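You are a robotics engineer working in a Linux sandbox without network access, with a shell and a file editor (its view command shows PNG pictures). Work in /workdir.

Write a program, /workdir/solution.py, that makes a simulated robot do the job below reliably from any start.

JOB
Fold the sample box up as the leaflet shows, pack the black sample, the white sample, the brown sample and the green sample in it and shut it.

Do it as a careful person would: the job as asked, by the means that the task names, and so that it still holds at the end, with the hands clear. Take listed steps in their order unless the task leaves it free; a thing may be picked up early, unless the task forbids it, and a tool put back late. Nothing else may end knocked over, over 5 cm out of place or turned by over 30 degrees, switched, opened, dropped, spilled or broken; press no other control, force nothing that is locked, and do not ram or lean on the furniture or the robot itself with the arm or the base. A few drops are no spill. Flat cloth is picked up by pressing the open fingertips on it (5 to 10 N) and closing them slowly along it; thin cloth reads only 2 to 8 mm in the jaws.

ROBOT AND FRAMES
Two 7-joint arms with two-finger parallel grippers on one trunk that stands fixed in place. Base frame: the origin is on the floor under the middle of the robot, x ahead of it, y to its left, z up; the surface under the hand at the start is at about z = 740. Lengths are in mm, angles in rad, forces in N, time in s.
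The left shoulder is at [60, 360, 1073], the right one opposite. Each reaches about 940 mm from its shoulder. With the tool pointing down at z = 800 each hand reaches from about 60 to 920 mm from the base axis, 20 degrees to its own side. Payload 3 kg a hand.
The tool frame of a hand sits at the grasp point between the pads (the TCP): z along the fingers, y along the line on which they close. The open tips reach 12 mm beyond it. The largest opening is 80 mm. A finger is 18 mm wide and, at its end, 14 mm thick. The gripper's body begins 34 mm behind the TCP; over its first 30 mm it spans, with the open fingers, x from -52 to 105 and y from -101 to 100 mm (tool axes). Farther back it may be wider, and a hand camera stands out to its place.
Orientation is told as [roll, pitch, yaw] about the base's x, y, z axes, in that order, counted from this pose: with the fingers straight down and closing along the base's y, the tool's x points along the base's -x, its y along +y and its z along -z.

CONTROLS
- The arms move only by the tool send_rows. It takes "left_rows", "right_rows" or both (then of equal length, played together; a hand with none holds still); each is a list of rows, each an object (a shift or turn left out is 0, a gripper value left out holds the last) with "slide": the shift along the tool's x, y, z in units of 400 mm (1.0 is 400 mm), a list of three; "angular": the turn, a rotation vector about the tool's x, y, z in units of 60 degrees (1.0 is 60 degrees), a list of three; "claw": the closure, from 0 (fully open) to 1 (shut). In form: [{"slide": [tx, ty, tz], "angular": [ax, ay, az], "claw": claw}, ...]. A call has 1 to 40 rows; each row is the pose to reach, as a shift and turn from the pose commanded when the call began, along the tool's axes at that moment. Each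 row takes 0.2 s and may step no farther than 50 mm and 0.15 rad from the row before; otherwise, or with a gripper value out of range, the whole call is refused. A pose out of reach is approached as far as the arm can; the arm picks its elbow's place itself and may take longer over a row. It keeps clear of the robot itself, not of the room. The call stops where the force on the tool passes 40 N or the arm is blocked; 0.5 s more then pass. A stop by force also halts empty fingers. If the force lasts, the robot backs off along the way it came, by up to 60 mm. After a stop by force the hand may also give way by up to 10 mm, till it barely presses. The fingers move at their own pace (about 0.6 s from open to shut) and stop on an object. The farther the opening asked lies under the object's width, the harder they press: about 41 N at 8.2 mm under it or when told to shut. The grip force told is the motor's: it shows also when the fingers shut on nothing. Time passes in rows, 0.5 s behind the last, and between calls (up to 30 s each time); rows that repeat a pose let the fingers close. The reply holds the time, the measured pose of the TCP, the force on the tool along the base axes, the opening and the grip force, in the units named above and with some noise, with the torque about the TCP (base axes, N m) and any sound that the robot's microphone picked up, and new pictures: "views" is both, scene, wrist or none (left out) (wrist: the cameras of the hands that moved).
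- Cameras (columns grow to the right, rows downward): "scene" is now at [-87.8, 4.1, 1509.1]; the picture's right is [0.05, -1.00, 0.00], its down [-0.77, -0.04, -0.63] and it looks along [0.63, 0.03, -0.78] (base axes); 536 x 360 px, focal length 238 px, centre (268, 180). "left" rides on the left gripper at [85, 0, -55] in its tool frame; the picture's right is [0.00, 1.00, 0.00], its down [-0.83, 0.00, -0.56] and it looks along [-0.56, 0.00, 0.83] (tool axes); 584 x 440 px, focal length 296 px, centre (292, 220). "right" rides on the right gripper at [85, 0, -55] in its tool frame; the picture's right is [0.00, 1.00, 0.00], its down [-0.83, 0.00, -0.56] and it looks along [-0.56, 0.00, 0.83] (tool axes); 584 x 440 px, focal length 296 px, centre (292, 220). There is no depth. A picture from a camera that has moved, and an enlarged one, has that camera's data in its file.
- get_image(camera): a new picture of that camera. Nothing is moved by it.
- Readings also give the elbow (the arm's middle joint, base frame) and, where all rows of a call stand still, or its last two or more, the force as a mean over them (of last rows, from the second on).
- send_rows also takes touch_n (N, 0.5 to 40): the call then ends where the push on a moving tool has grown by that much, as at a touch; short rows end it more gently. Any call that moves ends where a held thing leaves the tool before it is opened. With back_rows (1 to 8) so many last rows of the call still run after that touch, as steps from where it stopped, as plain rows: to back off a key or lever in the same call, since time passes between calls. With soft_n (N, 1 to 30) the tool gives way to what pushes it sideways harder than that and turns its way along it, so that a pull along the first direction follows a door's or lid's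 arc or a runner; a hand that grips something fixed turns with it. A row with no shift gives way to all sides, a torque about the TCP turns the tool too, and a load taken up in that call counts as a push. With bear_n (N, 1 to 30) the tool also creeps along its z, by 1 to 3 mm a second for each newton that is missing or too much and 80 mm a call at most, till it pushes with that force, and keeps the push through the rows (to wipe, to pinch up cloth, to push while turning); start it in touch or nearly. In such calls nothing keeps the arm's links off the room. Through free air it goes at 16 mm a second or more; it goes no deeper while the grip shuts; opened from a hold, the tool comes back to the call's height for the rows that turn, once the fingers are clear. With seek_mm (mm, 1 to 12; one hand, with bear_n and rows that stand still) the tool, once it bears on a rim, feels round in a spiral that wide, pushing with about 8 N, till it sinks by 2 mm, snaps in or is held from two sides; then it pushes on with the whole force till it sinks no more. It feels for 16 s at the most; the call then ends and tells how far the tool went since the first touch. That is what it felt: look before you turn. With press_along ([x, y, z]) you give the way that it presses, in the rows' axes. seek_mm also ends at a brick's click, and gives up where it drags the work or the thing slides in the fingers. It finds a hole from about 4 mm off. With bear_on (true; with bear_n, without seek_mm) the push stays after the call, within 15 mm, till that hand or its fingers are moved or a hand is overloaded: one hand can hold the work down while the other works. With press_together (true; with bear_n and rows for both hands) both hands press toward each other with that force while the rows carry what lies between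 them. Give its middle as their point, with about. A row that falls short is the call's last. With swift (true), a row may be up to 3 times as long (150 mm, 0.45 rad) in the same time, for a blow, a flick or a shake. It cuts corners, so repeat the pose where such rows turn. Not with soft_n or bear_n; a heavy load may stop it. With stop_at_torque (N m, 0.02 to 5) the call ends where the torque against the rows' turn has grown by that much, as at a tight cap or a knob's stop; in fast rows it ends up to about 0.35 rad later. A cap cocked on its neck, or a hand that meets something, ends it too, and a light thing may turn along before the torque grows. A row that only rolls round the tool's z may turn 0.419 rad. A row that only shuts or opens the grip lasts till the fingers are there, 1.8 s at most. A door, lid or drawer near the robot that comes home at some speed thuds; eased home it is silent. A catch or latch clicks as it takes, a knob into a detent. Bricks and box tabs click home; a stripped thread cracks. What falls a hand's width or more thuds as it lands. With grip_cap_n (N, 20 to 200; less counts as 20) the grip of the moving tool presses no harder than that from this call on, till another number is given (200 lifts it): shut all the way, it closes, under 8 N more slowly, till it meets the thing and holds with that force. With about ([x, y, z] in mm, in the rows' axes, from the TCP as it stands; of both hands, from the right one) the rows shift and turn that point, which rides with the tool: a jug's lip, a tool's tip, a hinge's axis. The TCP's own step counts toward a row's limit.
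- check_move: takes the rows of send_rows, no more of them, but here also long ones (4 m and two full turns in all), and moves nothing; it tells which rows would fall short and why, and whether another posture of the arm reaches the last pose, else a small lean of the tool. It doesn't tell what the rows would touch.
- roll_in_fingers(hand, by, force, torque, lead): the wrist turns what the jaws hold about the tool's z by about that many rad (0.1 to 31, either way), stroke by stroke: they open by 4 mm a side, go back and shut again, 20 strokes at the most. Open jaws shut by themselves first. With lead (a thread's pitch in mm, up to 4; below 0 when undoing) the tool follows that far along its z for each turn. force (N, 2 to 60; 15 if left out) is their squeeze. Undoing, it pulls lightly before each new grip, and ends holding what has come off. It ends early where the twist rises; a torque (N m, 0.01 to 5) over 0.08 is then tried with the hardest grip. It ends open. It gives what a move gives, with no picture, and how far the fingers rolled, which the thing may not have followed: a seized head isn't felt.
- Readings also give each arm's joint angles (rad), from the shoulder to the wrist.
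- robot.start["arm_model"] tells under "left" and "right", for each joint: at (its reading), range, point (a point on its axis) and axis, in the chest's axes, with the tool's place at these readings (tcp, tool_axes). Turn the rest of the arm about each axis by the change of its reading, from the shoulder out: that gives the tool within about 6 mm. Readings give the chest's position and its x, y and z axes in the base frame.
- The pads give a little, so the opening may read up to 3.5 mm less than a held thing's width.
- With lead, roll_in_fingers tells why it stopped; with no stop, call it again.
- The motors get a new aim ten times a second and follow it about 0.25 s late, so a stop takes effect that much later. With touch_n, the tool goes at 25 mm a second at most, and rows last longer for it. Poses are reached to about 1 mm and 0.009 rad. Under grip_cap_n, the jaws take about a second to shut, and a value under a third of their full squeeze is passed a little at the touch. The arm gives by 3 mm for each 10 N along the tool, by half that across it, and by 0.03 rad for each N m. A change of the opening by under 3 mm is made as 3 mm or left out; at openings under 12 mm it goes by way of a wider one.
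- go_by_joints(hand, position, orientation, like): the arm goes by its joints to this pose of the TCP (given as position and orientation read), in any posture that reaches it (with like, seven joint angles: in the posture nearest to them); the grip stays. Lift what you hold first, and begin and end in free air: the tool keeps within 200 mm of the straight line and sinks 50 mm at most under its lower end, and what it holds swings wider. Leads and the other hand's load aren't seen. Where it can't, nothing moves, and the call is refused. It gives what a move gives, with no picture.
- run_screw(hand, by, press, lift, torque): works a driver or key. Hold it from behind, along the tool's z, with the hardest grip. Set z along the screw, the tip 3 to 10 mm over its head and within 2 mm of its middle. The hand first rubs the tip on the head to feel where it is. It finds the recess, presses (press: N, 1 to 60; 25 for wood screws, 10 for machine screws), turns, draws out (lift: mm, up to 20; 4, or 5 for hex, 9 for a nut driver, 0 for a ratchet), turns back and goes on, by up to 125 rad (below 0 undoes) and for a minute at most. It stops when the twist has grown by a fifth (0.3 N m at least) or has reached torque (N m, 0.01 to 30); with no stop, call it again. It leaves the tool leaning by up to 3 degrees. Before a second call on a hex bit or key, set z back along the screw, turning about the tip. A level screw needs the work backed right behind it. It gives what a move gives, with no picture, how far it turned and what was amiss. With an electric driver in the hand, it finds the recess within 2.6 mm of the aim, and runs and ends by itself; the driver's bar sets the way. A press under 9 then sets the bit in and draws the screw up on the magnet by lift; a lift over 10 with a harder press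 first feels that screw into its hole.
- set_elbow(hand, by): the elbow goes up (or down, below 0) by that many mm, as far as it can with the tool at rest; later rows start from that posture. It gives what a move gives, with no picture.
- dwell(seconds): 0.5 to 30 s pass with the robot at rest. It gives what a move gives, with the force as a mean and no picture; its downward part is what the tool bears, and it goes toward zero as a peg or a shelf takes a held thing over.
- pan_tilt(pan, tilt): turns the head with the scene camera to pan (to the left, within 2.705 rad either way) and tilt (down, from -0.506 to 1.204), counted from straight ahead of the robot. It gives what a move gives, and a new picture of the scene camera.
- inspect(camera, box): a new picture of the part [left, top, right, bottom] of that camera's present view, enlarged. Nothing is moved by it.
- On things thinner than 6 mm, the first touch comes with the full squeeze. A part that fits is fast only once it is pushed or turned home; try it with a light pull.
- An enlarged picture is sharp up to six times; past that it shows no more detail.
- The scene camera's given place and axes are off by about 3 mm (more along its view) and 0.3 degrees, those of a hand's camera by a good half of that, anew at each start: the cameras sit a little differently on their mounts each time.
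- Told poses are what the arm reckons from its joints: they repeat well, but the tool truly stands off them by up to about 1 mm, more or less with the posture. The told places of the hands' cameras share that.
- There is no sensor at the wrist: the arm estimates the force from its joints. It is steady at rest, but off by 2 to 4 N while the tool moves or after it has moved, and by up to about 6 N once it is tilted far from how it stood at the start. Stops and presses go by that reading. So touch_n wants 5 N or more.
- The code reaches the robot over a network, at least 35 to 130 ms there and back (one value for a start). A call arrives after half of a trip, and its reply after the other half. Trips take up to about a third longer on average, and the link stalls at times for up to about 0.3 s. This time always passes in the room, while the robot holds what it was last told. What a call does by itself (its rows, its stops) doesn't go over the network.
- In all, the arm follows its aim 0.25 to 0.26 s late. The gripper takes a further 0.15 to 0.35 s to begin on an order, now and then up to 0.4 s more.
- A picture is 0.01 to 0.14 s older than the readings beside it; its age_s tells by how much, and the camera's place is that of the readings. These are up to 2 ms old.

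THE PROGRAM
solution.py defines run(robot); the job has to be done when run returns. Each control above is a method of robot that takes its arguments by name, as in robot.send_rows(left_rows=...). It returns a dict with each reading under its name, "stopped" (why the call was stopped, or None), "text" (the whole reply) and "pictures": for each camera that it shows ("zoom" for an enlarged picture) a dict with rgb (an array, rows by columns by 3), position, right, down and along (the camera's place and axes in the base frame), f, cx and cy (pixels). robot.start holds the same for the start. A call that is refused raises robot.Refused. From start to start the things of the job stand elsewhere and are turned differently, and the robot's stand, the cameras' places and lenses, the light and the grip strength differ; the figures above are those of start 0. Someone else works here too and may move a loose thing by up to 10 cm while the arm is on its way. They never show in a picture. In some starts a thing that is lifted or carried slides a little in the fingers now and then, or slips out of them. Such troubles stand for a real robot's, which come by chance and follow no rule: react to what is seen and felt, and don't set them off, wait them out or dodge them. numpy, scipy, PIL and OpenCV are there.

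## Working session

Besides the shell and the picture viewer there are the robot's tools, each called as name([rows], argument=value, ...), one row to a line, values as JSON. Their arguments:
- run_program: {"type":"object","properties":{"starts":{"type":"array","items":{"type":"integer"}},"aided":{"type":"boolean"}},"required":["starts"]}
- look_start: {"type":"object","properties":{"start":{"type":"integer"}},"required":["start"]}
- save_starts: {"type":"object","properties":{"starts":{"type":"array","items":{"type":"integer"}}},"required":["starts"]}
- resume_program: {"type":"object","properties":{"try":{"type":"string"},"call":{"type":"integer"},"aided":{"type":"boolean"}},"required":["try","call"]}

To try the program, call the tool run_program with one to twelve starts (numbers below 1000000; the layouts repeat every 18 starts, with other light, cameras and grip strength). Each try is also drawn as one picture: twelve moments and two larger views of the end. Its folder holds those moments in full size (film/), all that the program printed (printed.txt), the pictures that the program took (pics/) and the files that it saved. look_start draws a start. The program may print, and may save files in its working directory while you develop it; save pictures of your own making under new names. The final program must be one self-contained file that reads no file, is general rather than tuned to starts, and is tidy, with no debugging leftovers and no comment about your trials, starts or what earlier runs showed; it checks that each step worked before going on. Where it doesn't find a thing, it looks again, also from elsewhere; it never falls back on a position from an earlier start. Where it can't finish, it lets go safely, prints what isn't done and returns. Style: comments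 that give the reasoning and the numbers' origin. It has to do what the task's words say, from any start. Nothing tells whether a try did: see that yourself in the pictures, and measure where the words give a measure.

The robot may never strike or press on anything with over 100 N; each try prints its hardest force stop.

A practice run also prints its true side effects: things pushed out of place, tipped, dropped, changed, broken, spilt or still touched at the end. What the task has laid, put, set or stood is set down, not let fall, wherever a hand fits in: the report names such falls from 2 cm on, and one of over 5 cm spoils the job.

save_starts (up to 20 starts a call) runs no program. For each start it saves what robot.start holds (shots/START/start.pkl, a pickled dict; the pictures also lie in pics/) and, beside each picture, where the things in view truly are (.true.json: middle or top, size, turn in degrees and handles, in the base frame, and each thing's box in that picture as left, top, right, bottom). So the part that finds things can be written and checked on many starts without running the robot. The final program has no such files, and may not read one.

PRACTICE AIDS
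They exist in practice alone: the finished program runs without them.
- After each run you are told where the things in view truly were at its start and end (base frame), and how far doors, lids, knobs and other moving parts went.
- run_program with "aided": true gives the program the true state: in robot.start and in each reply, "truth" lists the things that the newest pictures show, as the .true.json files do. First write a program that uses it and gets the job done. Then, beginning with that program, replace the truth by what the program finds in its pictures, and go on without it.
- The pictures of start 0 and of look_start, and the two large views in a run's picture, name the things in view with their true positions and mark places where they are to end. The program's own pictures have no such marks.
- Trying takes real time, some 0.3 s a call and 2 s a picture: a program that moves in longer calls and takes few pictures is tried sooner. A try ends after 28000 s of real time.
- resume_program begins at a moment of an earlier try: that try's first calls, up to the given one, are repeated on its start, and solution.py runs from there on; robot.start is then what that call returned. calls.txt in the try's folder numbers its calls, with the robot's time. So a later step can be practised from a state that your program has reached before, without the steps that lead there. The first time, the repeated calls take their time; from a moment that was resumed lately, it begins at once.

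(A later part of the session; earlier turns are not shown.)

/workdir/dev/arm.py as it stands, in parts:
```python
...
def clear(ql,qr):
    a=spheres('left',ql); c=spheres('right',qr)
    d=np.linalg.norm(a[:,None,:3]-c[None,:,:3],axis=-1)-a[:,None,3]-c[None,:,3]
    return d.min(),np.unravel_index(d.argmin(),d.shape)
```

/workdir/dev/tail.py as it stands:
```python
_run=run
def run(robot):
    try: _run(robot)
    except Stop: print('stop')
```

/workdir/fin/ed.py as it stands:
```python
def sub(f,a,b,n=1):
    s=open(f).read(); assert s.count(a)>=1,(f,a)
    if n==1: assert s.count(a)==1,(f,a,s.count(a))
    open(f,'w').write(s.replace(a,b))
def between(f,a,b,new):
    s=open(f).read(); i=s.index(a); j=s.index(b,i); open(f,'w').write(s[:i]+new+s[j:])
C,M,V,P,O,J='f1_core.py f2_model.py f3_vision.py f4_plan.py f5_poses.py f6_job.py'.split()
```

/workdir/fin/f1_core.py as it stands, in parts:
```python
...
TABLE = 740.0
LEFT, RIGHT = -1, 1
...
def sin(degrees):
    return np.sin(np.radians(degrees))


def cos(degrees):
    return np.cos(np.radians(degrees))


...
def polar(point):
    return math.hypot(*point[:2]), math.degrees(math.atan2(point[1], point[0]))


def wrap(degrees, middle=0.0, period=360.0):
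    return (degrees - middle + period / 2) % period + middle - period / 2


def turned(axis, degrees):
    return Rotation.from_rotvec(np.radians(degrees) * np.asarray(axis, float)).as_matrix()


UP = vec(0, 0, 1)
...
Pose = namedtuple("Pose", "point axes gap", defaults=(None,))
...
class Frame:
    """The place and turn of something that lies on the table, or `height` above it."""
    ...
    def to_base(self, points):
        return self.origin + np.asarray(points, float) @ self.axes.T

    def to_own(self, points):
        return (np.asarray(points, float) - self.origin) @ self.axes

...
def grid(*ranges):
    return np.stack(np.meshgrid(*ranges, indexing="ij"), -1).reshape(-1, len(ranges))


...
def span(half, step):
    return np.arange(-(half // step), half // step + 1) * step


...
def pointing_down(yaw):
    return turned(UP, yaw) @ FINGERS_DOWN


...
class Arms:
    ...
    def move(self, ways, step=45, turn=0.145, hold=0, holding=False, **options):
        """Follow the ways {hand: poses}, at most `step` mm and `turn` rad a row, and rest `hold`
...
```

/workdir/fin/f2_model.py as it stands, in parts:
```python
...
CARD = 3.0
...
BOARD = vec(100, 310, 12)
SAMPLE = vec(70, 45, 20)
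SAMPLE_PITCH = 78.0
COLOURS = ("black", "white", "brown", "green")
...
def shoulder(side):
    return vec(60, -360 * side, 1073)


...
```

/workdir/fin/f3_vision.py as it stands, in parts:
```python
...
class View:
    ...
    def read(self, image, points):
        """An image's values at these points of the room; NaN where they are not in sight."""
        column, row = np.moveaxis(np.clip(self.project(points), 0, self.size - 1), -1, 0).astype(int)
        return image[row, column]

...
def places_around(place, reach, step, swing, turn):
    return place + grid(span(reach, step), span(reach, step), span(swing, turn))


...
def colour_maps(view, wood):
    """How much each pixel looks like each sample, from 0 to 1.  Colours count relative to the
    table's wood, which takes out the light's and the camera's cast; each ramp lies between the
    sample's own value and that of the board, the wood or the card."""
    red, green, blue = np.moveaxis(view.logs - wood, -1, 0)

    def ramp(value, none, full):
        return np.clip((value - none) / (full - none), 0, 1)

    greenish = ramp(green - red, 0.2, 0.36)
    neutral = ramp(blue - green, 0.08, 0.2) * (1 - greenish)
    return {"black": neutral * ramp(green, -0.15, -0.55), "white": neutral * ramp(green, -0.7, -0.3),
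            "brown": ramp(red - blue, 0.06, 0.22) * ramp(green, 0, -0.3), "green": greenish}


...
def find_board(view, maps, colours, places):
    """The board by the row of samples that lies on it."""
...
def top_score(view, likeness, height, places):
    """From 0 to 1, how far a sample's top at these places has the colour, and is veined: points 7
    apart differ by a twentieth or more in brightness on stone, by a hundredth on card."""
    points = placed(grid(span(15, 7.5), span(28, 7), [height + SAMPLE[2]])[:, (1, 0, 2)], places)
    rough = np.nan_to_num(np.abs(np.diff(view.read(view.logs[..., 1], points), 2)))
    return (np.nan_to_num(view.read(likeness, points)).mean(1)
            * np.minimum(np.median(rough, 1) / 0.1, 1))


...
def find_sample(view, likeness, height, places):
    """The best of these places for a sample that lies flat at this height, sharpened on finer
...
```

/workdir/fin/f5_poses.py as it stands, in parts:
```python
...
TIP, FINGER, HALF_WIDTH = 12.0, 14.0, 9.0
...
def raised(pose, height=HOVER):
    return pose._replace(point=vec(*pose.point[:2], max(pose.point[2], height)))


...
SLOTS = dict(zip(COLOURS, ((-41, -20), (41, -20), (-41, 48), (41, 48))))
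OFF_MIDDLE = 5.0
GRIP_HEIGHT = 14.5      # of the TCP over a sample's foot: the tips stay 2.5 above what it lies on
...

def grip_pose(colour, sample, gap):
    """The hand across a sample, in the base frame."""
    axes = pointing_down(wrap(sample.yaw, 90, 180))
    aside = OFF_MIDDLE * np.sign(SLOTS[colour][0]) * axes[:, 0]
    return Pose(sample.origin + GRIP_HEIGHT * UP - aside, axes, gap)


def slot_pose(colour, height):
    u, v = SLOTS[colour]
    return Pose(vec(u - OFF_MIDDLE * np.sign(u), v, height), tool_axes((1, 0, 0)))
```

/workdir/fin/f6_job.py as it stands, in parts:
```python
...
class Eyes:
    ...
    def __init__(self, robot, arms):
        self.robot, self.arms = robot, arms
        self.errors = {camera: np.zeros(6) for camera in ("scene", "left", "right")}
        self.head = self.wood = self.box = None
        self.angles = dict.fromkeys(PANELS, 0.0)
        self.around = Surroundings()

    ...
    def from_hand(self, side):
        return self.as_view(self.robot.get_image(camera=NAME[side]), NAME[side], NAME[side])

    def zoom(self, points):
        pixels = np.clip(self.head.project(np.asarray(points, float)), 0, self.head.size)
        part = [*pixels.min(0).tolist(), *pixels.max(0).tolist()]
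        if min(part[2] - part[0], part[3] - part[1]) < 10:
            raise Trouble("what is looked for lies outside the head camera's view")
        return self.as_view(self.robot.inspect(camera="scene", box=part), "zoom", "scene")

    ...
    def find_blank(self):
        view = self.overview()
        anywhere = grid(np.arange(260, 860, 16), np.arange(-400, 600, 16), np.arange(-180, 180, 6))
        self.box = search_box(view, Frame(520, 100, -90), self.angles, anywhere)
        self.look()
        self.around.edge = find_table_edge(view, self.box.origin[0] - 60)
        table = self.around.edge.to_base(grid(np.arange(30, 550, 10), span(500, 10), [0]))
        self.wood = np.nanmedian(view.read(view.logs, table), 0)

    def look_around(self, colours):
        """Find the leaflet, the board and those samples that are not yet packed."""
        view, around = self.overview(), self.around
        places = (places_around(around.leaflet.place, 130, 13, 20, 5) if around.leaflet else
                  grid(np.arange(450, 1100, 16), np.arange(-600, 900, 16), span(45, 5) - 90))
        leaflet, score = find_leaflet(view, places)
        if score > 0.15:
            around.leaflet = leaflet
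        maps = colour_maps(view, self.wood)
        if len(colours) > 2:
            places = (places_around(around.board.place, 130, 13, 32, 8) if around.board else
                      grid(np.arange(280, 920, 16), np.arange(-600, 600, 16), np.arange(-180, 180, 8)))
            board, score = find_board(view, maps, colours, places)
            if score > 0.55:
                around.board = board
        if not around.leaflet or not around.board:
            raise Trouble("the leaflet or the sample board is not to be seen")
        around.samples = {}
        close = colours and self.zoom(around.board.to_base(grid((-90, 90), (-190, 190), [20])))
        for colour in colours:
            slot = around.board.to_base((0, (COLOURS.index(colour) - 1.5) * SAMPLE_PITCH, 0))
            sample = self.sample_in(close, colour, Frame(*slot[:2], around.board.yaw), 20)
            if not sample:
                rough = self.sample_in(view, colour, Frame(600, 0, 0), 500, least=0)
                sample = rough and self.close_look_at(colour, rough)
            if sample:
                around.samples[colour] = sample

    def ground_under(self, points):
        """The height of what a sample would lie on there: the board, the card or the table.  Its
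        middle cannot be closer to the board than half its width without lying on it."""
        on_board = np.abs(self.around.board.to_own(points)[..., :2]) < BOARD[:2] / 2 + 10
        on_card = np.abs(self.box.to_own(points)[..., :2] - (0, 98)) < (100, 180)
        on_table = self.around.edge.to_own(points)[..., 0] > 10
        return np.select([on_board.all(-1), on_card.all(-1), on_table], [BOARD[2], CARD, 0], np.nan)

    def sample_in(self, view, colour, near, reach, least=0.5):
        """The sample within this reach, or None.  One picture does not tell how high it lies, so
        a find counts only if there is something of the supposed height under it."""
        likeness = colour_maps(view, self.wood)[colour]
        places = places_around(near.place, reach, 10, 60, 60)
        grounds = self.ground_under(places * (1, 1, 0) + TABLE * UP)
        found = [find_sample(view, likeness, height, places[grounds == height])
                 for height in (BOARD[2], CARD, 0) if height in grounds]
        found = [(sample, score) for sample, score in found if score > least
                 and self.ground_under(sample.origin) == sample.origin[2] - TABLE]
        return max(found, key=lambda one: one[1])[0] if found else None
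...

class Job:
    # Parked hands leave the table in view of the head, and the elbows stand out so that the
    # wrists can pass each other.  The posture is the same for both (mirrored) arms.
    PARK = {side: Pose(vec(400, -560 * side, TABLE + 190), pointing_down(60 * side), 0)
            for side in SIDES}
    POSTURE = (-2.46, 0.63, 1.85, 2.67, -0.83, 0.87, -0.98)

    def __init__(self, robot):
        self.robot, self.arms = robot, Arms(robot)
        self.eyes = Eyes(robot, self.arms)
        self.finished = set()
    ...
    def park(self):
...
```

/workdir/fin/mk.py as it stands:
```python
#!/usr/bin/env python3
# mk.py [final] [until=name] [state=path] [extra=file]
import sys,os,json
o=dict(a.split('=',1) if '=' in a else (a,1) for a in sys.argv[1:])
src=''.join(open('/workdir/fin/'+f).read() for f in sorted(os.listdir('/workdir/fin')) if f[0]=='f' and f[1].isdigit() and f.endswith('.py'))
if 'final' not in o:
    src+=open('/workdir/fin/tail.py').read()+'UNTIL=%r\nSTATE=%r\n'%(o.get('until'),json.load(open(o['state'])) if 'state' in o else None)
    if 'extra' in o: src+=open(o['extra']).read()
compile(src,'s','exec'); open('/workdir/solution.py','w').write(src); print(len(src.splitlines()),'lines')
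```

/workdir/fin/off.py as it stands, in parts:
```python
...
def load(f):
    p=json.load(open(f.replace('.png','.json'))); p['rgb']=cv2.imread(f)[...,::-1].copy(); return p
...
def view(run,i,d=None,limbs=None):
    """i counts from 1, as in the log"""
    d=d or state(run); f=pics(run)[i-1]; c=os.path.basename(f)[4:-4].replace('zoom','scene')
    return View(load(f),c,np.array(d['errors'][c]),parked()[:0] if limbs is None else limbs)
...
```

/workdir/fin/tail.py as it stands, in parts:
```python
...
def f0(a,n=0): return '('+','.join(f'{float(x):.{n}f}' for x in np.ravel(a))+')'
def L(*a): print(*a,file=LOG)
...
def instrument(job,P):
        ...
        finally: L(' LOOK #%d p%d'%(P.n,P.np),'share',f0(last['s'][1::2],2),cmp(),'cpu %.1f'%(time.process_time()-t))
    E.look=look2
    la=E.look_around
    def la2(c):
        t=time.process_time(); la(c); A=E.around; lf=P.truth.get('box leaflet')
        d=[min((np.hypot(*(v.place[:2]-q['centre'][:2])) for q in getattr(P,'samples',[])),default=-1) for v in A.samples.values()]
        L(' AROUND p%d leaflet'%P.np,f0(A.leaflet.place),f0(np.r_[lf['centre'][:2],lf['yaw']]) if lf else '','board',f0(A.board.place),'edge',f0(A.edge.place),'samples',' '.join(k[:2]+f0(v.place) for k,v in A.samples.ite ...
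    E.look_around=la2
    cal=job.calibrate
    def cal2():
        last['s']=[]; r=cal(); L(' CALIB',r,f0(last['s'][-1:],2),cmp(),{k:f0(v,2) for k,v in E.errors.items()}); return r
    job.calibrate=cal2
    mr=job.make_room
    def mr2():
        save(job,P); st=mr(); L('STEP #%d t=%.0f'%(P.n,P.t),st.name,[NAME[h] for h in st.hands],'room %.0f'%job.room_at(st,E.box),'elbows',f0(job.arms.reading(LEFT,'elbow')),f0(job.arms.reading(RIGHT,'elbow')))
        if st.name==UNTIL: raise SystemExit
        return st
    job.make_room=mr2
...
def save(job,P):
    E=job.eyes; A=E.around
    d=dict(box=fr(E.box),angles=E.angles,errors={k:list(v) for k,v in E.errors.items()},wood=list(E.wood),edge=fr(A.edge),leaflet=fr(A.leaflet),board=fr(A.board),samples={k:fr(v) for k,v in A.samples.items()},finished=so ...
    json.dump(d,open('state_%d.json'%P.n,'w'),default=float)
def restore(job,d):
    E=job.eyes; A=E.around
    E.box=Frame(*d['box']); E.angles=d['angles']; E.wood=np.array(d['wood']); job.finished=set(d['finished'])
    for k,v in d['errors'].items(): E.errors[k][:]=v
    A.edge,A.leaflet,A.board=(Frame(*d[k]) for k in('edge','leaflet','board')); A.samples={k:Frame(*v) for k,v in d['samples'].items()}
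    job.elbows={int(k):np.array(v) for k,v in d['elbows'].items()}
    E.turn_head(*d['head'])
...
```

```bash
cd /workdir/fin; cat sh.sh lg.sh; ./sh.sh 069 49 346 402 230
```

```text
#!/bin/bash
# sh.sh run start from to [width]
awk -v a=$3 -v b=$4 '{ if (match($0,/#[0-9]+/)) n=substr($0,RSTART+1,RLENGTH-1)+0; if (n>=a && n<=b) print }' /workdir/runs/$1_start$2/log.txt | sed -e 's/ (the readings are.*//' -e 's/; the commanded pose.*//' -e 's/stopped in //' -e 's/the force on the tool //' -e 's/ approached as far as the arm can: row [0-9]*//' -e "s/'//g" -e 's/send_ //' -e 's/ elbows.*//' -e 's/ cpu.*//' | cut -c1-${5:-190}
#!/bin/bash
# lg.sh run  -> summary of all starts
for d in /workdir/runs/$1_start*; do echo "== $d"; grep -E "${2:-^(STEP|LID|DRAG|STRIKE|PRINT|END|Trace|  File|[A-Za-z]*Error)}" $d/log.txt | sed 's/ elbows.*//' | cut -c1-${3:-200}; done
 LOOK #346 p89 share (0.84) (402.5,9.6,-79.7) err (0.5,-1.4,0.3) fw 89/89, wt 80/81, iw 99/98, flap 100/101, ls 89/90, lfe 90/90, lbe 89/87, lw 56/56, rs 88/89, rfe 90/90, rbe 89/87, rw 58/58
 AROUND p91 leaflet (761,462,-100) (757,466,-100) board (480,-200,76) edge (285,100,0) samples wh(517,-201,74) br(440,-188,77) gr(364,-173,84) (1,1,1)
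STEP #350 t=634 white sample [right] room 19
  #351 638 9  R(224.5,79.4,151.8) F(1,0,1) w61.6  
  #353 639 3  R(223.8,80.5,64.0) F(-1,-1,0) w61.6  
  #354 641 8 {touch_n: 10} R(224.1,80.2,28.5) F(0,-1,2) w61.6  
  #355 643 3 {grip_cap_n: 200} R(224.1,80.2,28.5) F(0,-1,2) w44.8  
  #356 644 3  R(224.2,80.2,72.4) F(2,-0,-2) w44.8  
  #357 646 8  R(62.7,-3.5,73.0) F(1,1,-0) w24.7 STOP row 7 (right hand): the held thing left the tool
PRINT #357 Trouble with the white sample: row 7 (right hand): the held thing left the tool
  #358 648 3  R(62.3,-3.4,73.1) F(0,1,-0) w30.0  
  #359 649 1  R(63.0,-3.4,89.7) F(2,0,-0) w30.0  
  #360 653 14  R(559.0,-102.6,190.2) F(1,-1,-0) w0.0  
  #361 654 go_by  {hand: right} L(-542.1,96.1,189.6) F(-1,1,-1) w0.0 R(560.3,-104.0,190.0) F(2,-0,-1) w0.0  
 LOOK #364 p95 share (0.30,0.83) (393.3,32.4,-77.0) err (0.3,-0.6,0.0) fw 89/89, wt 80/81, iw 99/98, flap 100/101, ls 89/90, lfe 90/90, lbe 89/87, lw 56/56, rs 88/89, rfe 90/90, rbe 89/87, rw 58/58
 AROUND p98 leaflet (761,462,-100) (757,466,-100) board (476,-196,78) edge (285,100,0) samples br(439,-189,80) gr(365,-174,85) (1,1)
DRAG #369 left (-102,10,32) (393,32,-77) -> (403,2,-95)
  #370 662 14  L(-101.4,10.8,90.6) F(-1,0,-0) w30.0  
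 LOOK #372 p100 share (0.89) (393.5,32.3,-77.0) err (0.5,-0.7,-0.0) fw 89/89, wt 80/81, iw 99/98, flap 100/101, ls 89/90, lfe 90/90, lbe 89/87, lw 56/56, rs 88/89, rfe 90/90, rbe 89/87, rw 58/58
  #373 663 2  L(-102.3,10.6,62.5) F(-2,1,1) w30.0  
  #374 665 6 {touch_n: 12} L(-101.5,10.5,35.3) F(-1,-0,1) w30.0 STOP row 6 (left hand): changed by as much as was asked
PRINT #374 Trouble with the white sample: the left hand met something on its way
  #375 666 3  L(-101.6,9.7,90.0) F(-1,1,-1) w30.0  
  #376 671 14  L(-512.5,124.4,190.1) F(-1,0,-1) w0.0  
  #377 673 go_by  {hand: left} L(-512.8,124.6,189.9) F(-0,1,-1) w0.0 R(578.8,-126.8,190.1) F(1,-1,1) w0.0  
 LOOK #378 p101 share (0.84) (393.3,32.4,-77.0) err (0.3,-0.6,0.0) fw 89/89, wt 80/81, iw 99/98, flap 100/101, ls 89/90, lfe 90/90, lbe 89/87, lw 56/56, rs 88/89, rfe 90/90, rbe 89/87, rw 58/58
 AROUND p104 leaflet (761,460,-99) (757,466,-100) board (476,-196,78) edge (285,100,0) samples br(439,-190,80) gr(364,-174,86) (1,1)
DRAG #383 left (-102,10,32) (393,32,-77) -> (403,2,-95)
  #384 679 14  L(-102.5,8.7,92.0) F(-0,1,0) w30.0  
 LOOK #386 p106 share (0.89) (393.6,32.4,-77.0) err (0.6,-0.6,0.0) fw 89/89, wt 80/81, iw 99/98, flap 100/101, ls 89/90, lfe 90/90, lbe 89/87, lw 56/56, rs 88/89, rfe 90/90, rbe 89/87, rw 58/58
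  #387 681 2  L(-102.7,8.6,63.6) F(-1,1,1) w30.0  
  #388 683 6 {touch_n: 12} L(-102.1,9.2,34.8) F(-1,3,5) w30.0  
  #389 685 3 {grip_cap_n: 20} L(-102.4,8.6,33.8) F(-1,1,-1) w3.0  
  #390 688 7  L(-63.2,42.9,33.7) F(-3,3,-1) w3.0  
  #391 689 3 {grip_cap_n: 200} L(-101.3,8.3,33.9) F(-1,-1,-1) w30.0  
  #392 690 3  L(-101.6,8.5,91.2) F(-1,0,-1) w30.0  
  #393 694 14  L(-555.7,-51.9,189.9) F(-2,-0,-2) w0.0  
  #394 695 go_by  {hand: left} L(-555.5,-51.8,189.7) F(-1,0,-0) w0.0 R(560.8,45.6,190.1) F(2,-0,1) w0.0  
 LOOK #395 p107 share (0.87) (405.7,2.6,-93.9) err (0.7,-0.4,0.1) fw 89/89, wt 80/81, iw 99/98, flap 100/101, ls 89/90, lfe 90/90, lbe 89/87, lw 56/56, rs 89/89, rfe 90/90, rbe 89/87, rw 58/58
STEP #397 t=695 white sample [right] room 21
PRINT #397 Trouble with the white sample: it is not to be seen
 LOOK #398 p108 share (0.89) (405.6,2.6,-93.9) err (0.6,-0.4,0.1) fw 89/89, wt 80/81, iw 99/98, flap 100/101, ls 89/90, lfe 90/90, lbe 89/87, lw 56/56, rs 89/89, rfe 90/90, rbe 89/87, rw 58/58
 AROUND p111 leaflet (761,462,-100) (757,466,-100) board (475,-234,84) edge (285,100,0) samples br(432,-224,85) gr(356,-216,91) (1,1)
```

```bash
cd /workdir/runs; ls ../shots | tr '\n' ' '; for s in 38 39 40 41 42 43 44 45 46 47 49 50; do r=069_start$s; l=$((s%18)); echo "$s L$l" $(grep -m1 CALIB $r/log.txt | cut -c1-50) $(grep -m1 AROUND $r/log.txt | cut -c1-200 | sed 's/edge[^s]*//'); python3 - <<E
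import json,glob
f=glob.glob('/workdir/shots/$l/pics/*scene*.true.json')
if f:
    T=json.load(open(f[0])); T=T.get('things',T) if isinstance(T,dict) else T
    print('     ',[(t['name'][-7:],[round(x) for x in t['centre'][:2]]) for t in T if t['name'] in('sample box','box leaflet','sample')])
E
done
```

```text
0 1 10 11 12 13 14 15 16 17 2 3 4 5 6 7 8 9 38 L2 CALIB True (0.99) (480.1,179.4,-101.3) err (1.1,- AROUND p5 leaflet (752,546,-108) (756,551,-109) board (452,-136,-84) samples bl(341,-150,-81) wh(417,-142,-89) br(494,-135,-85) gr(569,-126,-80) (1,1,1,3) cpu 1.0
      [('ple box', [479, 182]), ('sample', [340, -150]), ('sample', [417, -143]), ('sample', [495, -135]), ('sample', [573, -128])]
39 L3 CALIB True (0.99) (503.0,83.8,-95.7) err (-1.0,-1 AROUND p5 leaflet (734,480,-80) (729,483,-81) board (560,-168,80) samples bl(678,-193,83) wh(603,-179,74) br(527,-165,77) gr(450,-150,83) (3,2,2,2) cpu 1.1
      [('ple box', [504, 85]), ('sample', [681, -192]), ('sample', [605, -178]), ('sample', [528, -163]), ('sample', [452, -148])]
40 L4 CALIB True (1.00) (526.4,37.3,-84.6) err (-1.6,0. AROUND p5 leaflet (722,416,-86) (726,421,-86) board (664,-264,56) samples bl(768,-330,60) wh(704,-289,52) br(640,-249,56) gr(577,-205,64) (11,8,7,5) cpu 1.0
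      [('ple box', [528, 37]), ('sample', [778, -335]), ('sample', [712, -292]), ('sample', [647, -250]), ('sample', [581, -207])]
41 L5 CALIB True (0.98) (478.4,237.5,-105.8) err (-0.6, AROUND p5 leaflet (714,604,-102) (716,613,-104) board (404,-36,-72) samples bl(296,-77,-69) wh(370,-52,-76) br(443,-26,-74) gr(515,-1,-67) (2,2,2,2) cpu 1.1
      [('ple box', [479, 236]), ('sample', [294, -75]), ('sample', [368, -50]), ('sample', [442, -25]), ('sample', [516, 0])]
42 L6 CALIB True (0.99) (568.6,157.0,-96.6) err (0.6,1. AROUND p5 leaflet (894,498,-95) board (580,-144,-80) samples bl(476,-169,-74) wh(551,-153,-82) br(627,-138,-80) gr(703,-123,-75) (5,3,3,2) cpu 1.1
      [('ple box', [568, 156]), ('sample', [471, -169]), ('sample', [548, -153]), ('sample', [624, -138]), ('sample', [701, -123])]
43 L7 CALIB True (0.90) (598.5,211.8,-91.9) err (-3.5,0 AROUND p5 leaflet (816,618,-88) (811,617,-88) board (556,-68,126) samples bl(649,0,128) wh(586,-45,122) br(520,-89,123) gr(457,-135,130) (3,4,4,3) cpu 1.0
      [('ple box', [602, 211]), ('sample', [648, -4]), ('sample', [584, -49]), ('sample', [520, -93]), ('sample', [456, -138])]
44 L8 CALIB True (1.00) (524.2,167.5,-84.0) err (-0.8,- AROUND p5 leaflet (722,592,-75) (710,597,-75) board (496,-48,100) samples bl(610,-28,102) wh(533,-39,95) br(457,-52,98) gr(379,-64,103) (5,4,5,5) cpu 1.0
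      [('ple box', [525, 168]), ('sample', [606, -26]), ('sample', [529, -39]), ('sample', [452, -51]), ('sample', [374, -63])]
45 L9 CALIB True (0.99) (542.7,127.4,-74.2) err (-0.3,- AROUND p5 leaflet (744,540,-100) (749,542,-101) board (652,-128,-116) samples bl(556,-80,-112) wh(624,-114,-120) br(695,-148,-116) gr(761,-180,-108) (7,9,9,13) cpu 1.1
      [('ple box', [544, 128]), ('sample', [562, -83]), ('sample', [633, -116]), ('sample', [703, -150]), ('sample', [774, -183]), ('leaflet', [750, 542])]
46 L10 CALIB True (0.99) (567.2,160.5,-87.3) err (0.2,-0 AROUND p5 leaflet (804,540,-77) (801,545,-78) board (704,-92,-98) samples bl(602,-72,-96) wh(678,-84,-103) br(734,-93,-102) gr(811,-107,-92) (3,2,21,21) cpu 1.2
      [('ple box', [567, 161]), ('sample', [600, -70]), ('sample', [678, -82]), ('sample', [755, -94]), ('sample', [832, -106]), ('leaflet', [801, 545])]
47 L11 CALIB True (0.99) (594.3,144.4,-66.9) err (0.3,0. AROUND p5 leaflet (850,590,-90) board (552,-84,94) samples bl(674,-74,97) wh(595,-80,90) br(517,-86,93) gr(439,-94,101) (1,2,2,2) cpu 1.0
      [('ple box', [594, 144]), ('sample', [674, -75]), ('sample', [596, -82]), ('sample', [518, -88]), ('sample', [440, -95])]
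49 L13 CALIB True (1.00) (498.7,55.0,-87.6) err (0.7,-1. AROUND p5 leaflet (752,460,-100) (757,466,-100) board (472,-192,78) samples bl(587,-213,83) wh(512,-199,75) br(434,-186,78) gr(359,-171,85) (7,6,7,6) cpu 1.0
      [('ple box', [498, 56]), ('sample', [594, -215]), ('sample', [517, -201]), ('sample', [441, -187]), ('sample', [364, -173]), ('leaflet', [757, 466])]
50 L14 CALIB True (0.98) (503.1,33.3,-95.8) err (-0.9,0. AROUND p5 leaflet (854,402,-76) board (560,-220,-96) samples bl(448,-217,-92) wh(524,-221,-99) br(584,-224,-96) gr(677,-232,-90) (5,6,22,8) cpu 1.1
      [('ple box', [504, 33]), ('sample', [448, -221]), ('sample', [526, -227]), ('sample', [604, -233]), ('sample', [681, -239])]
```

```bash
cd /workdir/fin; cp f6_job.py old/f6_pre_pack2.py; cat > /tmp/e1.py <<'E'
from ed import *
sub(V,'''    """From 0 to 1, how far a sample's top at these places has the colour, and is veined: points 7
    apart differ by a twentieth or more in brightness on stone, by a hundredth on card."""''',
'''    """From 0 to 1, how far a sample's top at these places has the colour, and is veined: along
    points 7 apart, the brightness bends by a tenth on stone, and hardly at all on card."""''')
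sub(J,"        self.head = self.wood = self.box = None\n","        self.head = self.box = None\n        self.wood = {}\n")
sub(J,'''        table = self.around.edge.to_base(grid(np.arange(30, 550, 10), span(500, 10), [0]))
        self.wood = np.nanmedian(view.read(view.logs, table), 0)
''','''        for view in (view, self.from_hand(RIGHT)):
            # Most of the table is bare, so the median is the wood's colour in that camera.
            table = self.around.edge.to_base(grid(np.arange(30, 550, 10), span(500, 10), [0]))
            self.wood[view.camera] = np.nanmedian(view.read(view.logs, table), 0)
''')
sub(J,"        maps = colour_maps(view, self.wood)\n","")
sub(J,"find_board(view, maps, colours, places)","find_board(view, colour_maps(view, self.wood), colours, places)")
sub(V,"view.logs - wood, -1, 0)","view.logs - wood[view.camera], -1, 0)")
between(J,"        around.samples = {}\n        close","\n\nclass Job:",'''        around.samples = {}
        close = colours and self.zoom(around.board.to_base(grid((-90, 90), (-190, 190), [20])))
        for colour in colours:
            home = self.home_of(colour).origin
            sample = self.sample_in(close, colour, home, 21, [BOARD[2]])
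            if not sample:
                # One that was moved lies near its home, one that slipped on the way to the box.
                middle = (home + self.box.origin) / 2
                reach = np.abs(home - middle).max() + 130
                wide = self.zoom(middle + grid((-reach, reach), (-reach, reach), [0]))
                sample = self.sample_in(wide, colour, middle, reach, [CARD])
            if sample:
                around.samples[colour] = sample

    def home_of(self, colour):
        """A sample's place in the row on the board."""
        board = self.around.board
        x, y, _ = board.to_base((0, (COLOURS.index(colour) - 1.5) * SAMPLE_PITCH, 0))
        return Frame(x, y, board.yaw, BOARD[2])

    def sample_in(self, view, colour, near, reach, heights):
        """The sample within this reach, lying at one of these heights, or None.  Shadows and
        corners of the box score up to a half."""
        likeness = colour_maps(view, self.wood)[colour]
        places = places_around(near * (1, 1, 0), reach, 7, 90, 15)
        sample, score = max((find_sample(view, likeness, height, places) for height in heights),
                            key=lambda found: found[1])
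        return sample if score > 0.55 else None
''')
between(O,"def grip_pose","def slot_pose",'''def grip_pose(colour, sample, gap):
    """The hand across a sample, in the base frame.  Pointing straight down it reaches 795 from
    the shoulder; each degree of lean adds 3.5 to that, and lowers one fingertip."""
    axes = pointing_down(wrap(sample.yaw, 90, 180))
    point = sample.origin + GRIP_HEIGHT * UP - OFF_MIDDLE * np.sign(SLOTS[colour][0]) * axes[:, 0]
    far, bearing = polar(point - shoulder(RIGHT))
    lean = np.clip((far - 790) / 3.5, 0, 15)
    return Pose(point + (gap / 2 + FINGER / 2) * sin(lean) * UP,
                turned((sin(bearing), -cos(bearing), 0), lean) @ axes, gap)


''')
E
python3 /tmp/e1.py
cat > /tmp/e2.py <<'E'
from ed import *
sub('tail.py',"wood=list(E.wood)","wood={k:list(v) for k,v in E.wood.items()}")
sub('tail.py',"E.wood=np.array(d['wood']);","E.wood={k:np.array(v) for k,v in d['wood'].items()} if isinstance(d['wood'],dict) else dict.fromkeys(('scene','right'),np.array(d['wood']));")
sub('tail.py',"    cal=job.calibrate\n","""    fs=g['find_sample']; si=E.sample_in; sc=[]
    def fs2(*a):
        r=fs(*a); sc.append(r); return r
    g['find_sample']=fs2
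    def si2(view,colour,near,reach,heights):
        sc.clear(); r=si(view,colour,near,reach,heights)
        if view.camera!='scene' or reach>30 or not r or sc[0][1]<0.62:
            def er(f):
                if not P.samples: return ''
                q=min(P.samples,key=lambda q:np.hypot(*(f.place[:2]-q['centre'][:2]))); e=f.to_own(q['centre'])
                return 'err'+f0([e[0],e[1],wrap(f.yaw-q['yaw'],0,180)],1)+' z%.0f'%(q['centre'][2]-TABLE-10)
            L(' SAMPLE #%d p%d'%(P.n,P.np),colour,view.camera,'reach %.0f'%reach,' '.join('h%.0f %.2f %s %s'%(f.origin[2]-TABLE,s,f0(f.place),er(f)) for f,s in sc))
        return r
    E.sample_in=si2
    cal=job.calibrate
""")
E
python3 /tmp/e2.py
cat > xs/hover.py <<'E'
def CUSTOM(job,P):
    A=job.arms; E=job.eyes; save(job,P)
    for c in COLOURS:
        s=E.around.samples.get(c) or E.home_of(c)
        A.move({RIGHT:[raised(grip_pose(c,s,62),TABLE+100)]},hold=1)
        r=E.sample_in(E.from_hand(RIGHT),c,s.origin,70,[BOARD[2],CARD])
        json.dump(P.samples,open('truth_%d.json'%P.np,'w'))
    job.park()
E
./mk.py extra=xs/hover.py
```

```text
2010 linesTraceback (most recent call last):
  File "/tmp/e1.py", line 1, in <module>
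    from ed import *
ModuleNotFoundError: No module named 'ed'
Traceback (most recent call last):
  File "/tmp/e2.py", line 1, in <module>
    from ed import *
ModuleNotFoundError: No module named 'ed'
```

```bash
cd /workdir/fin; export PYTHONPATH=/workdir/fin; python3 /tmp/e1.py && python3 /tmp/e2.py && ./mk.py extra=xs/hover.py; python3 -c "
import json,glob
f=glob.glob('/workdir/shots/10/pics/*scene*.true.json')[0]
T=json.load(open(f)); T=T.get('things',T) if isinstance(T,dict) else T
print([t for t in T if t['name']=='sample'][0])"
```

```text
2024 lines
{'name': 'sample', 'centre': [600.0, -70.0, 762.0], 'size': [70.0, 45.0, 20.0], 'yaw': -96.0, 'tilt': 0, 'foot_top_z': [752.0, 772.0], 'box': [286, 185, 305, 198]}
```

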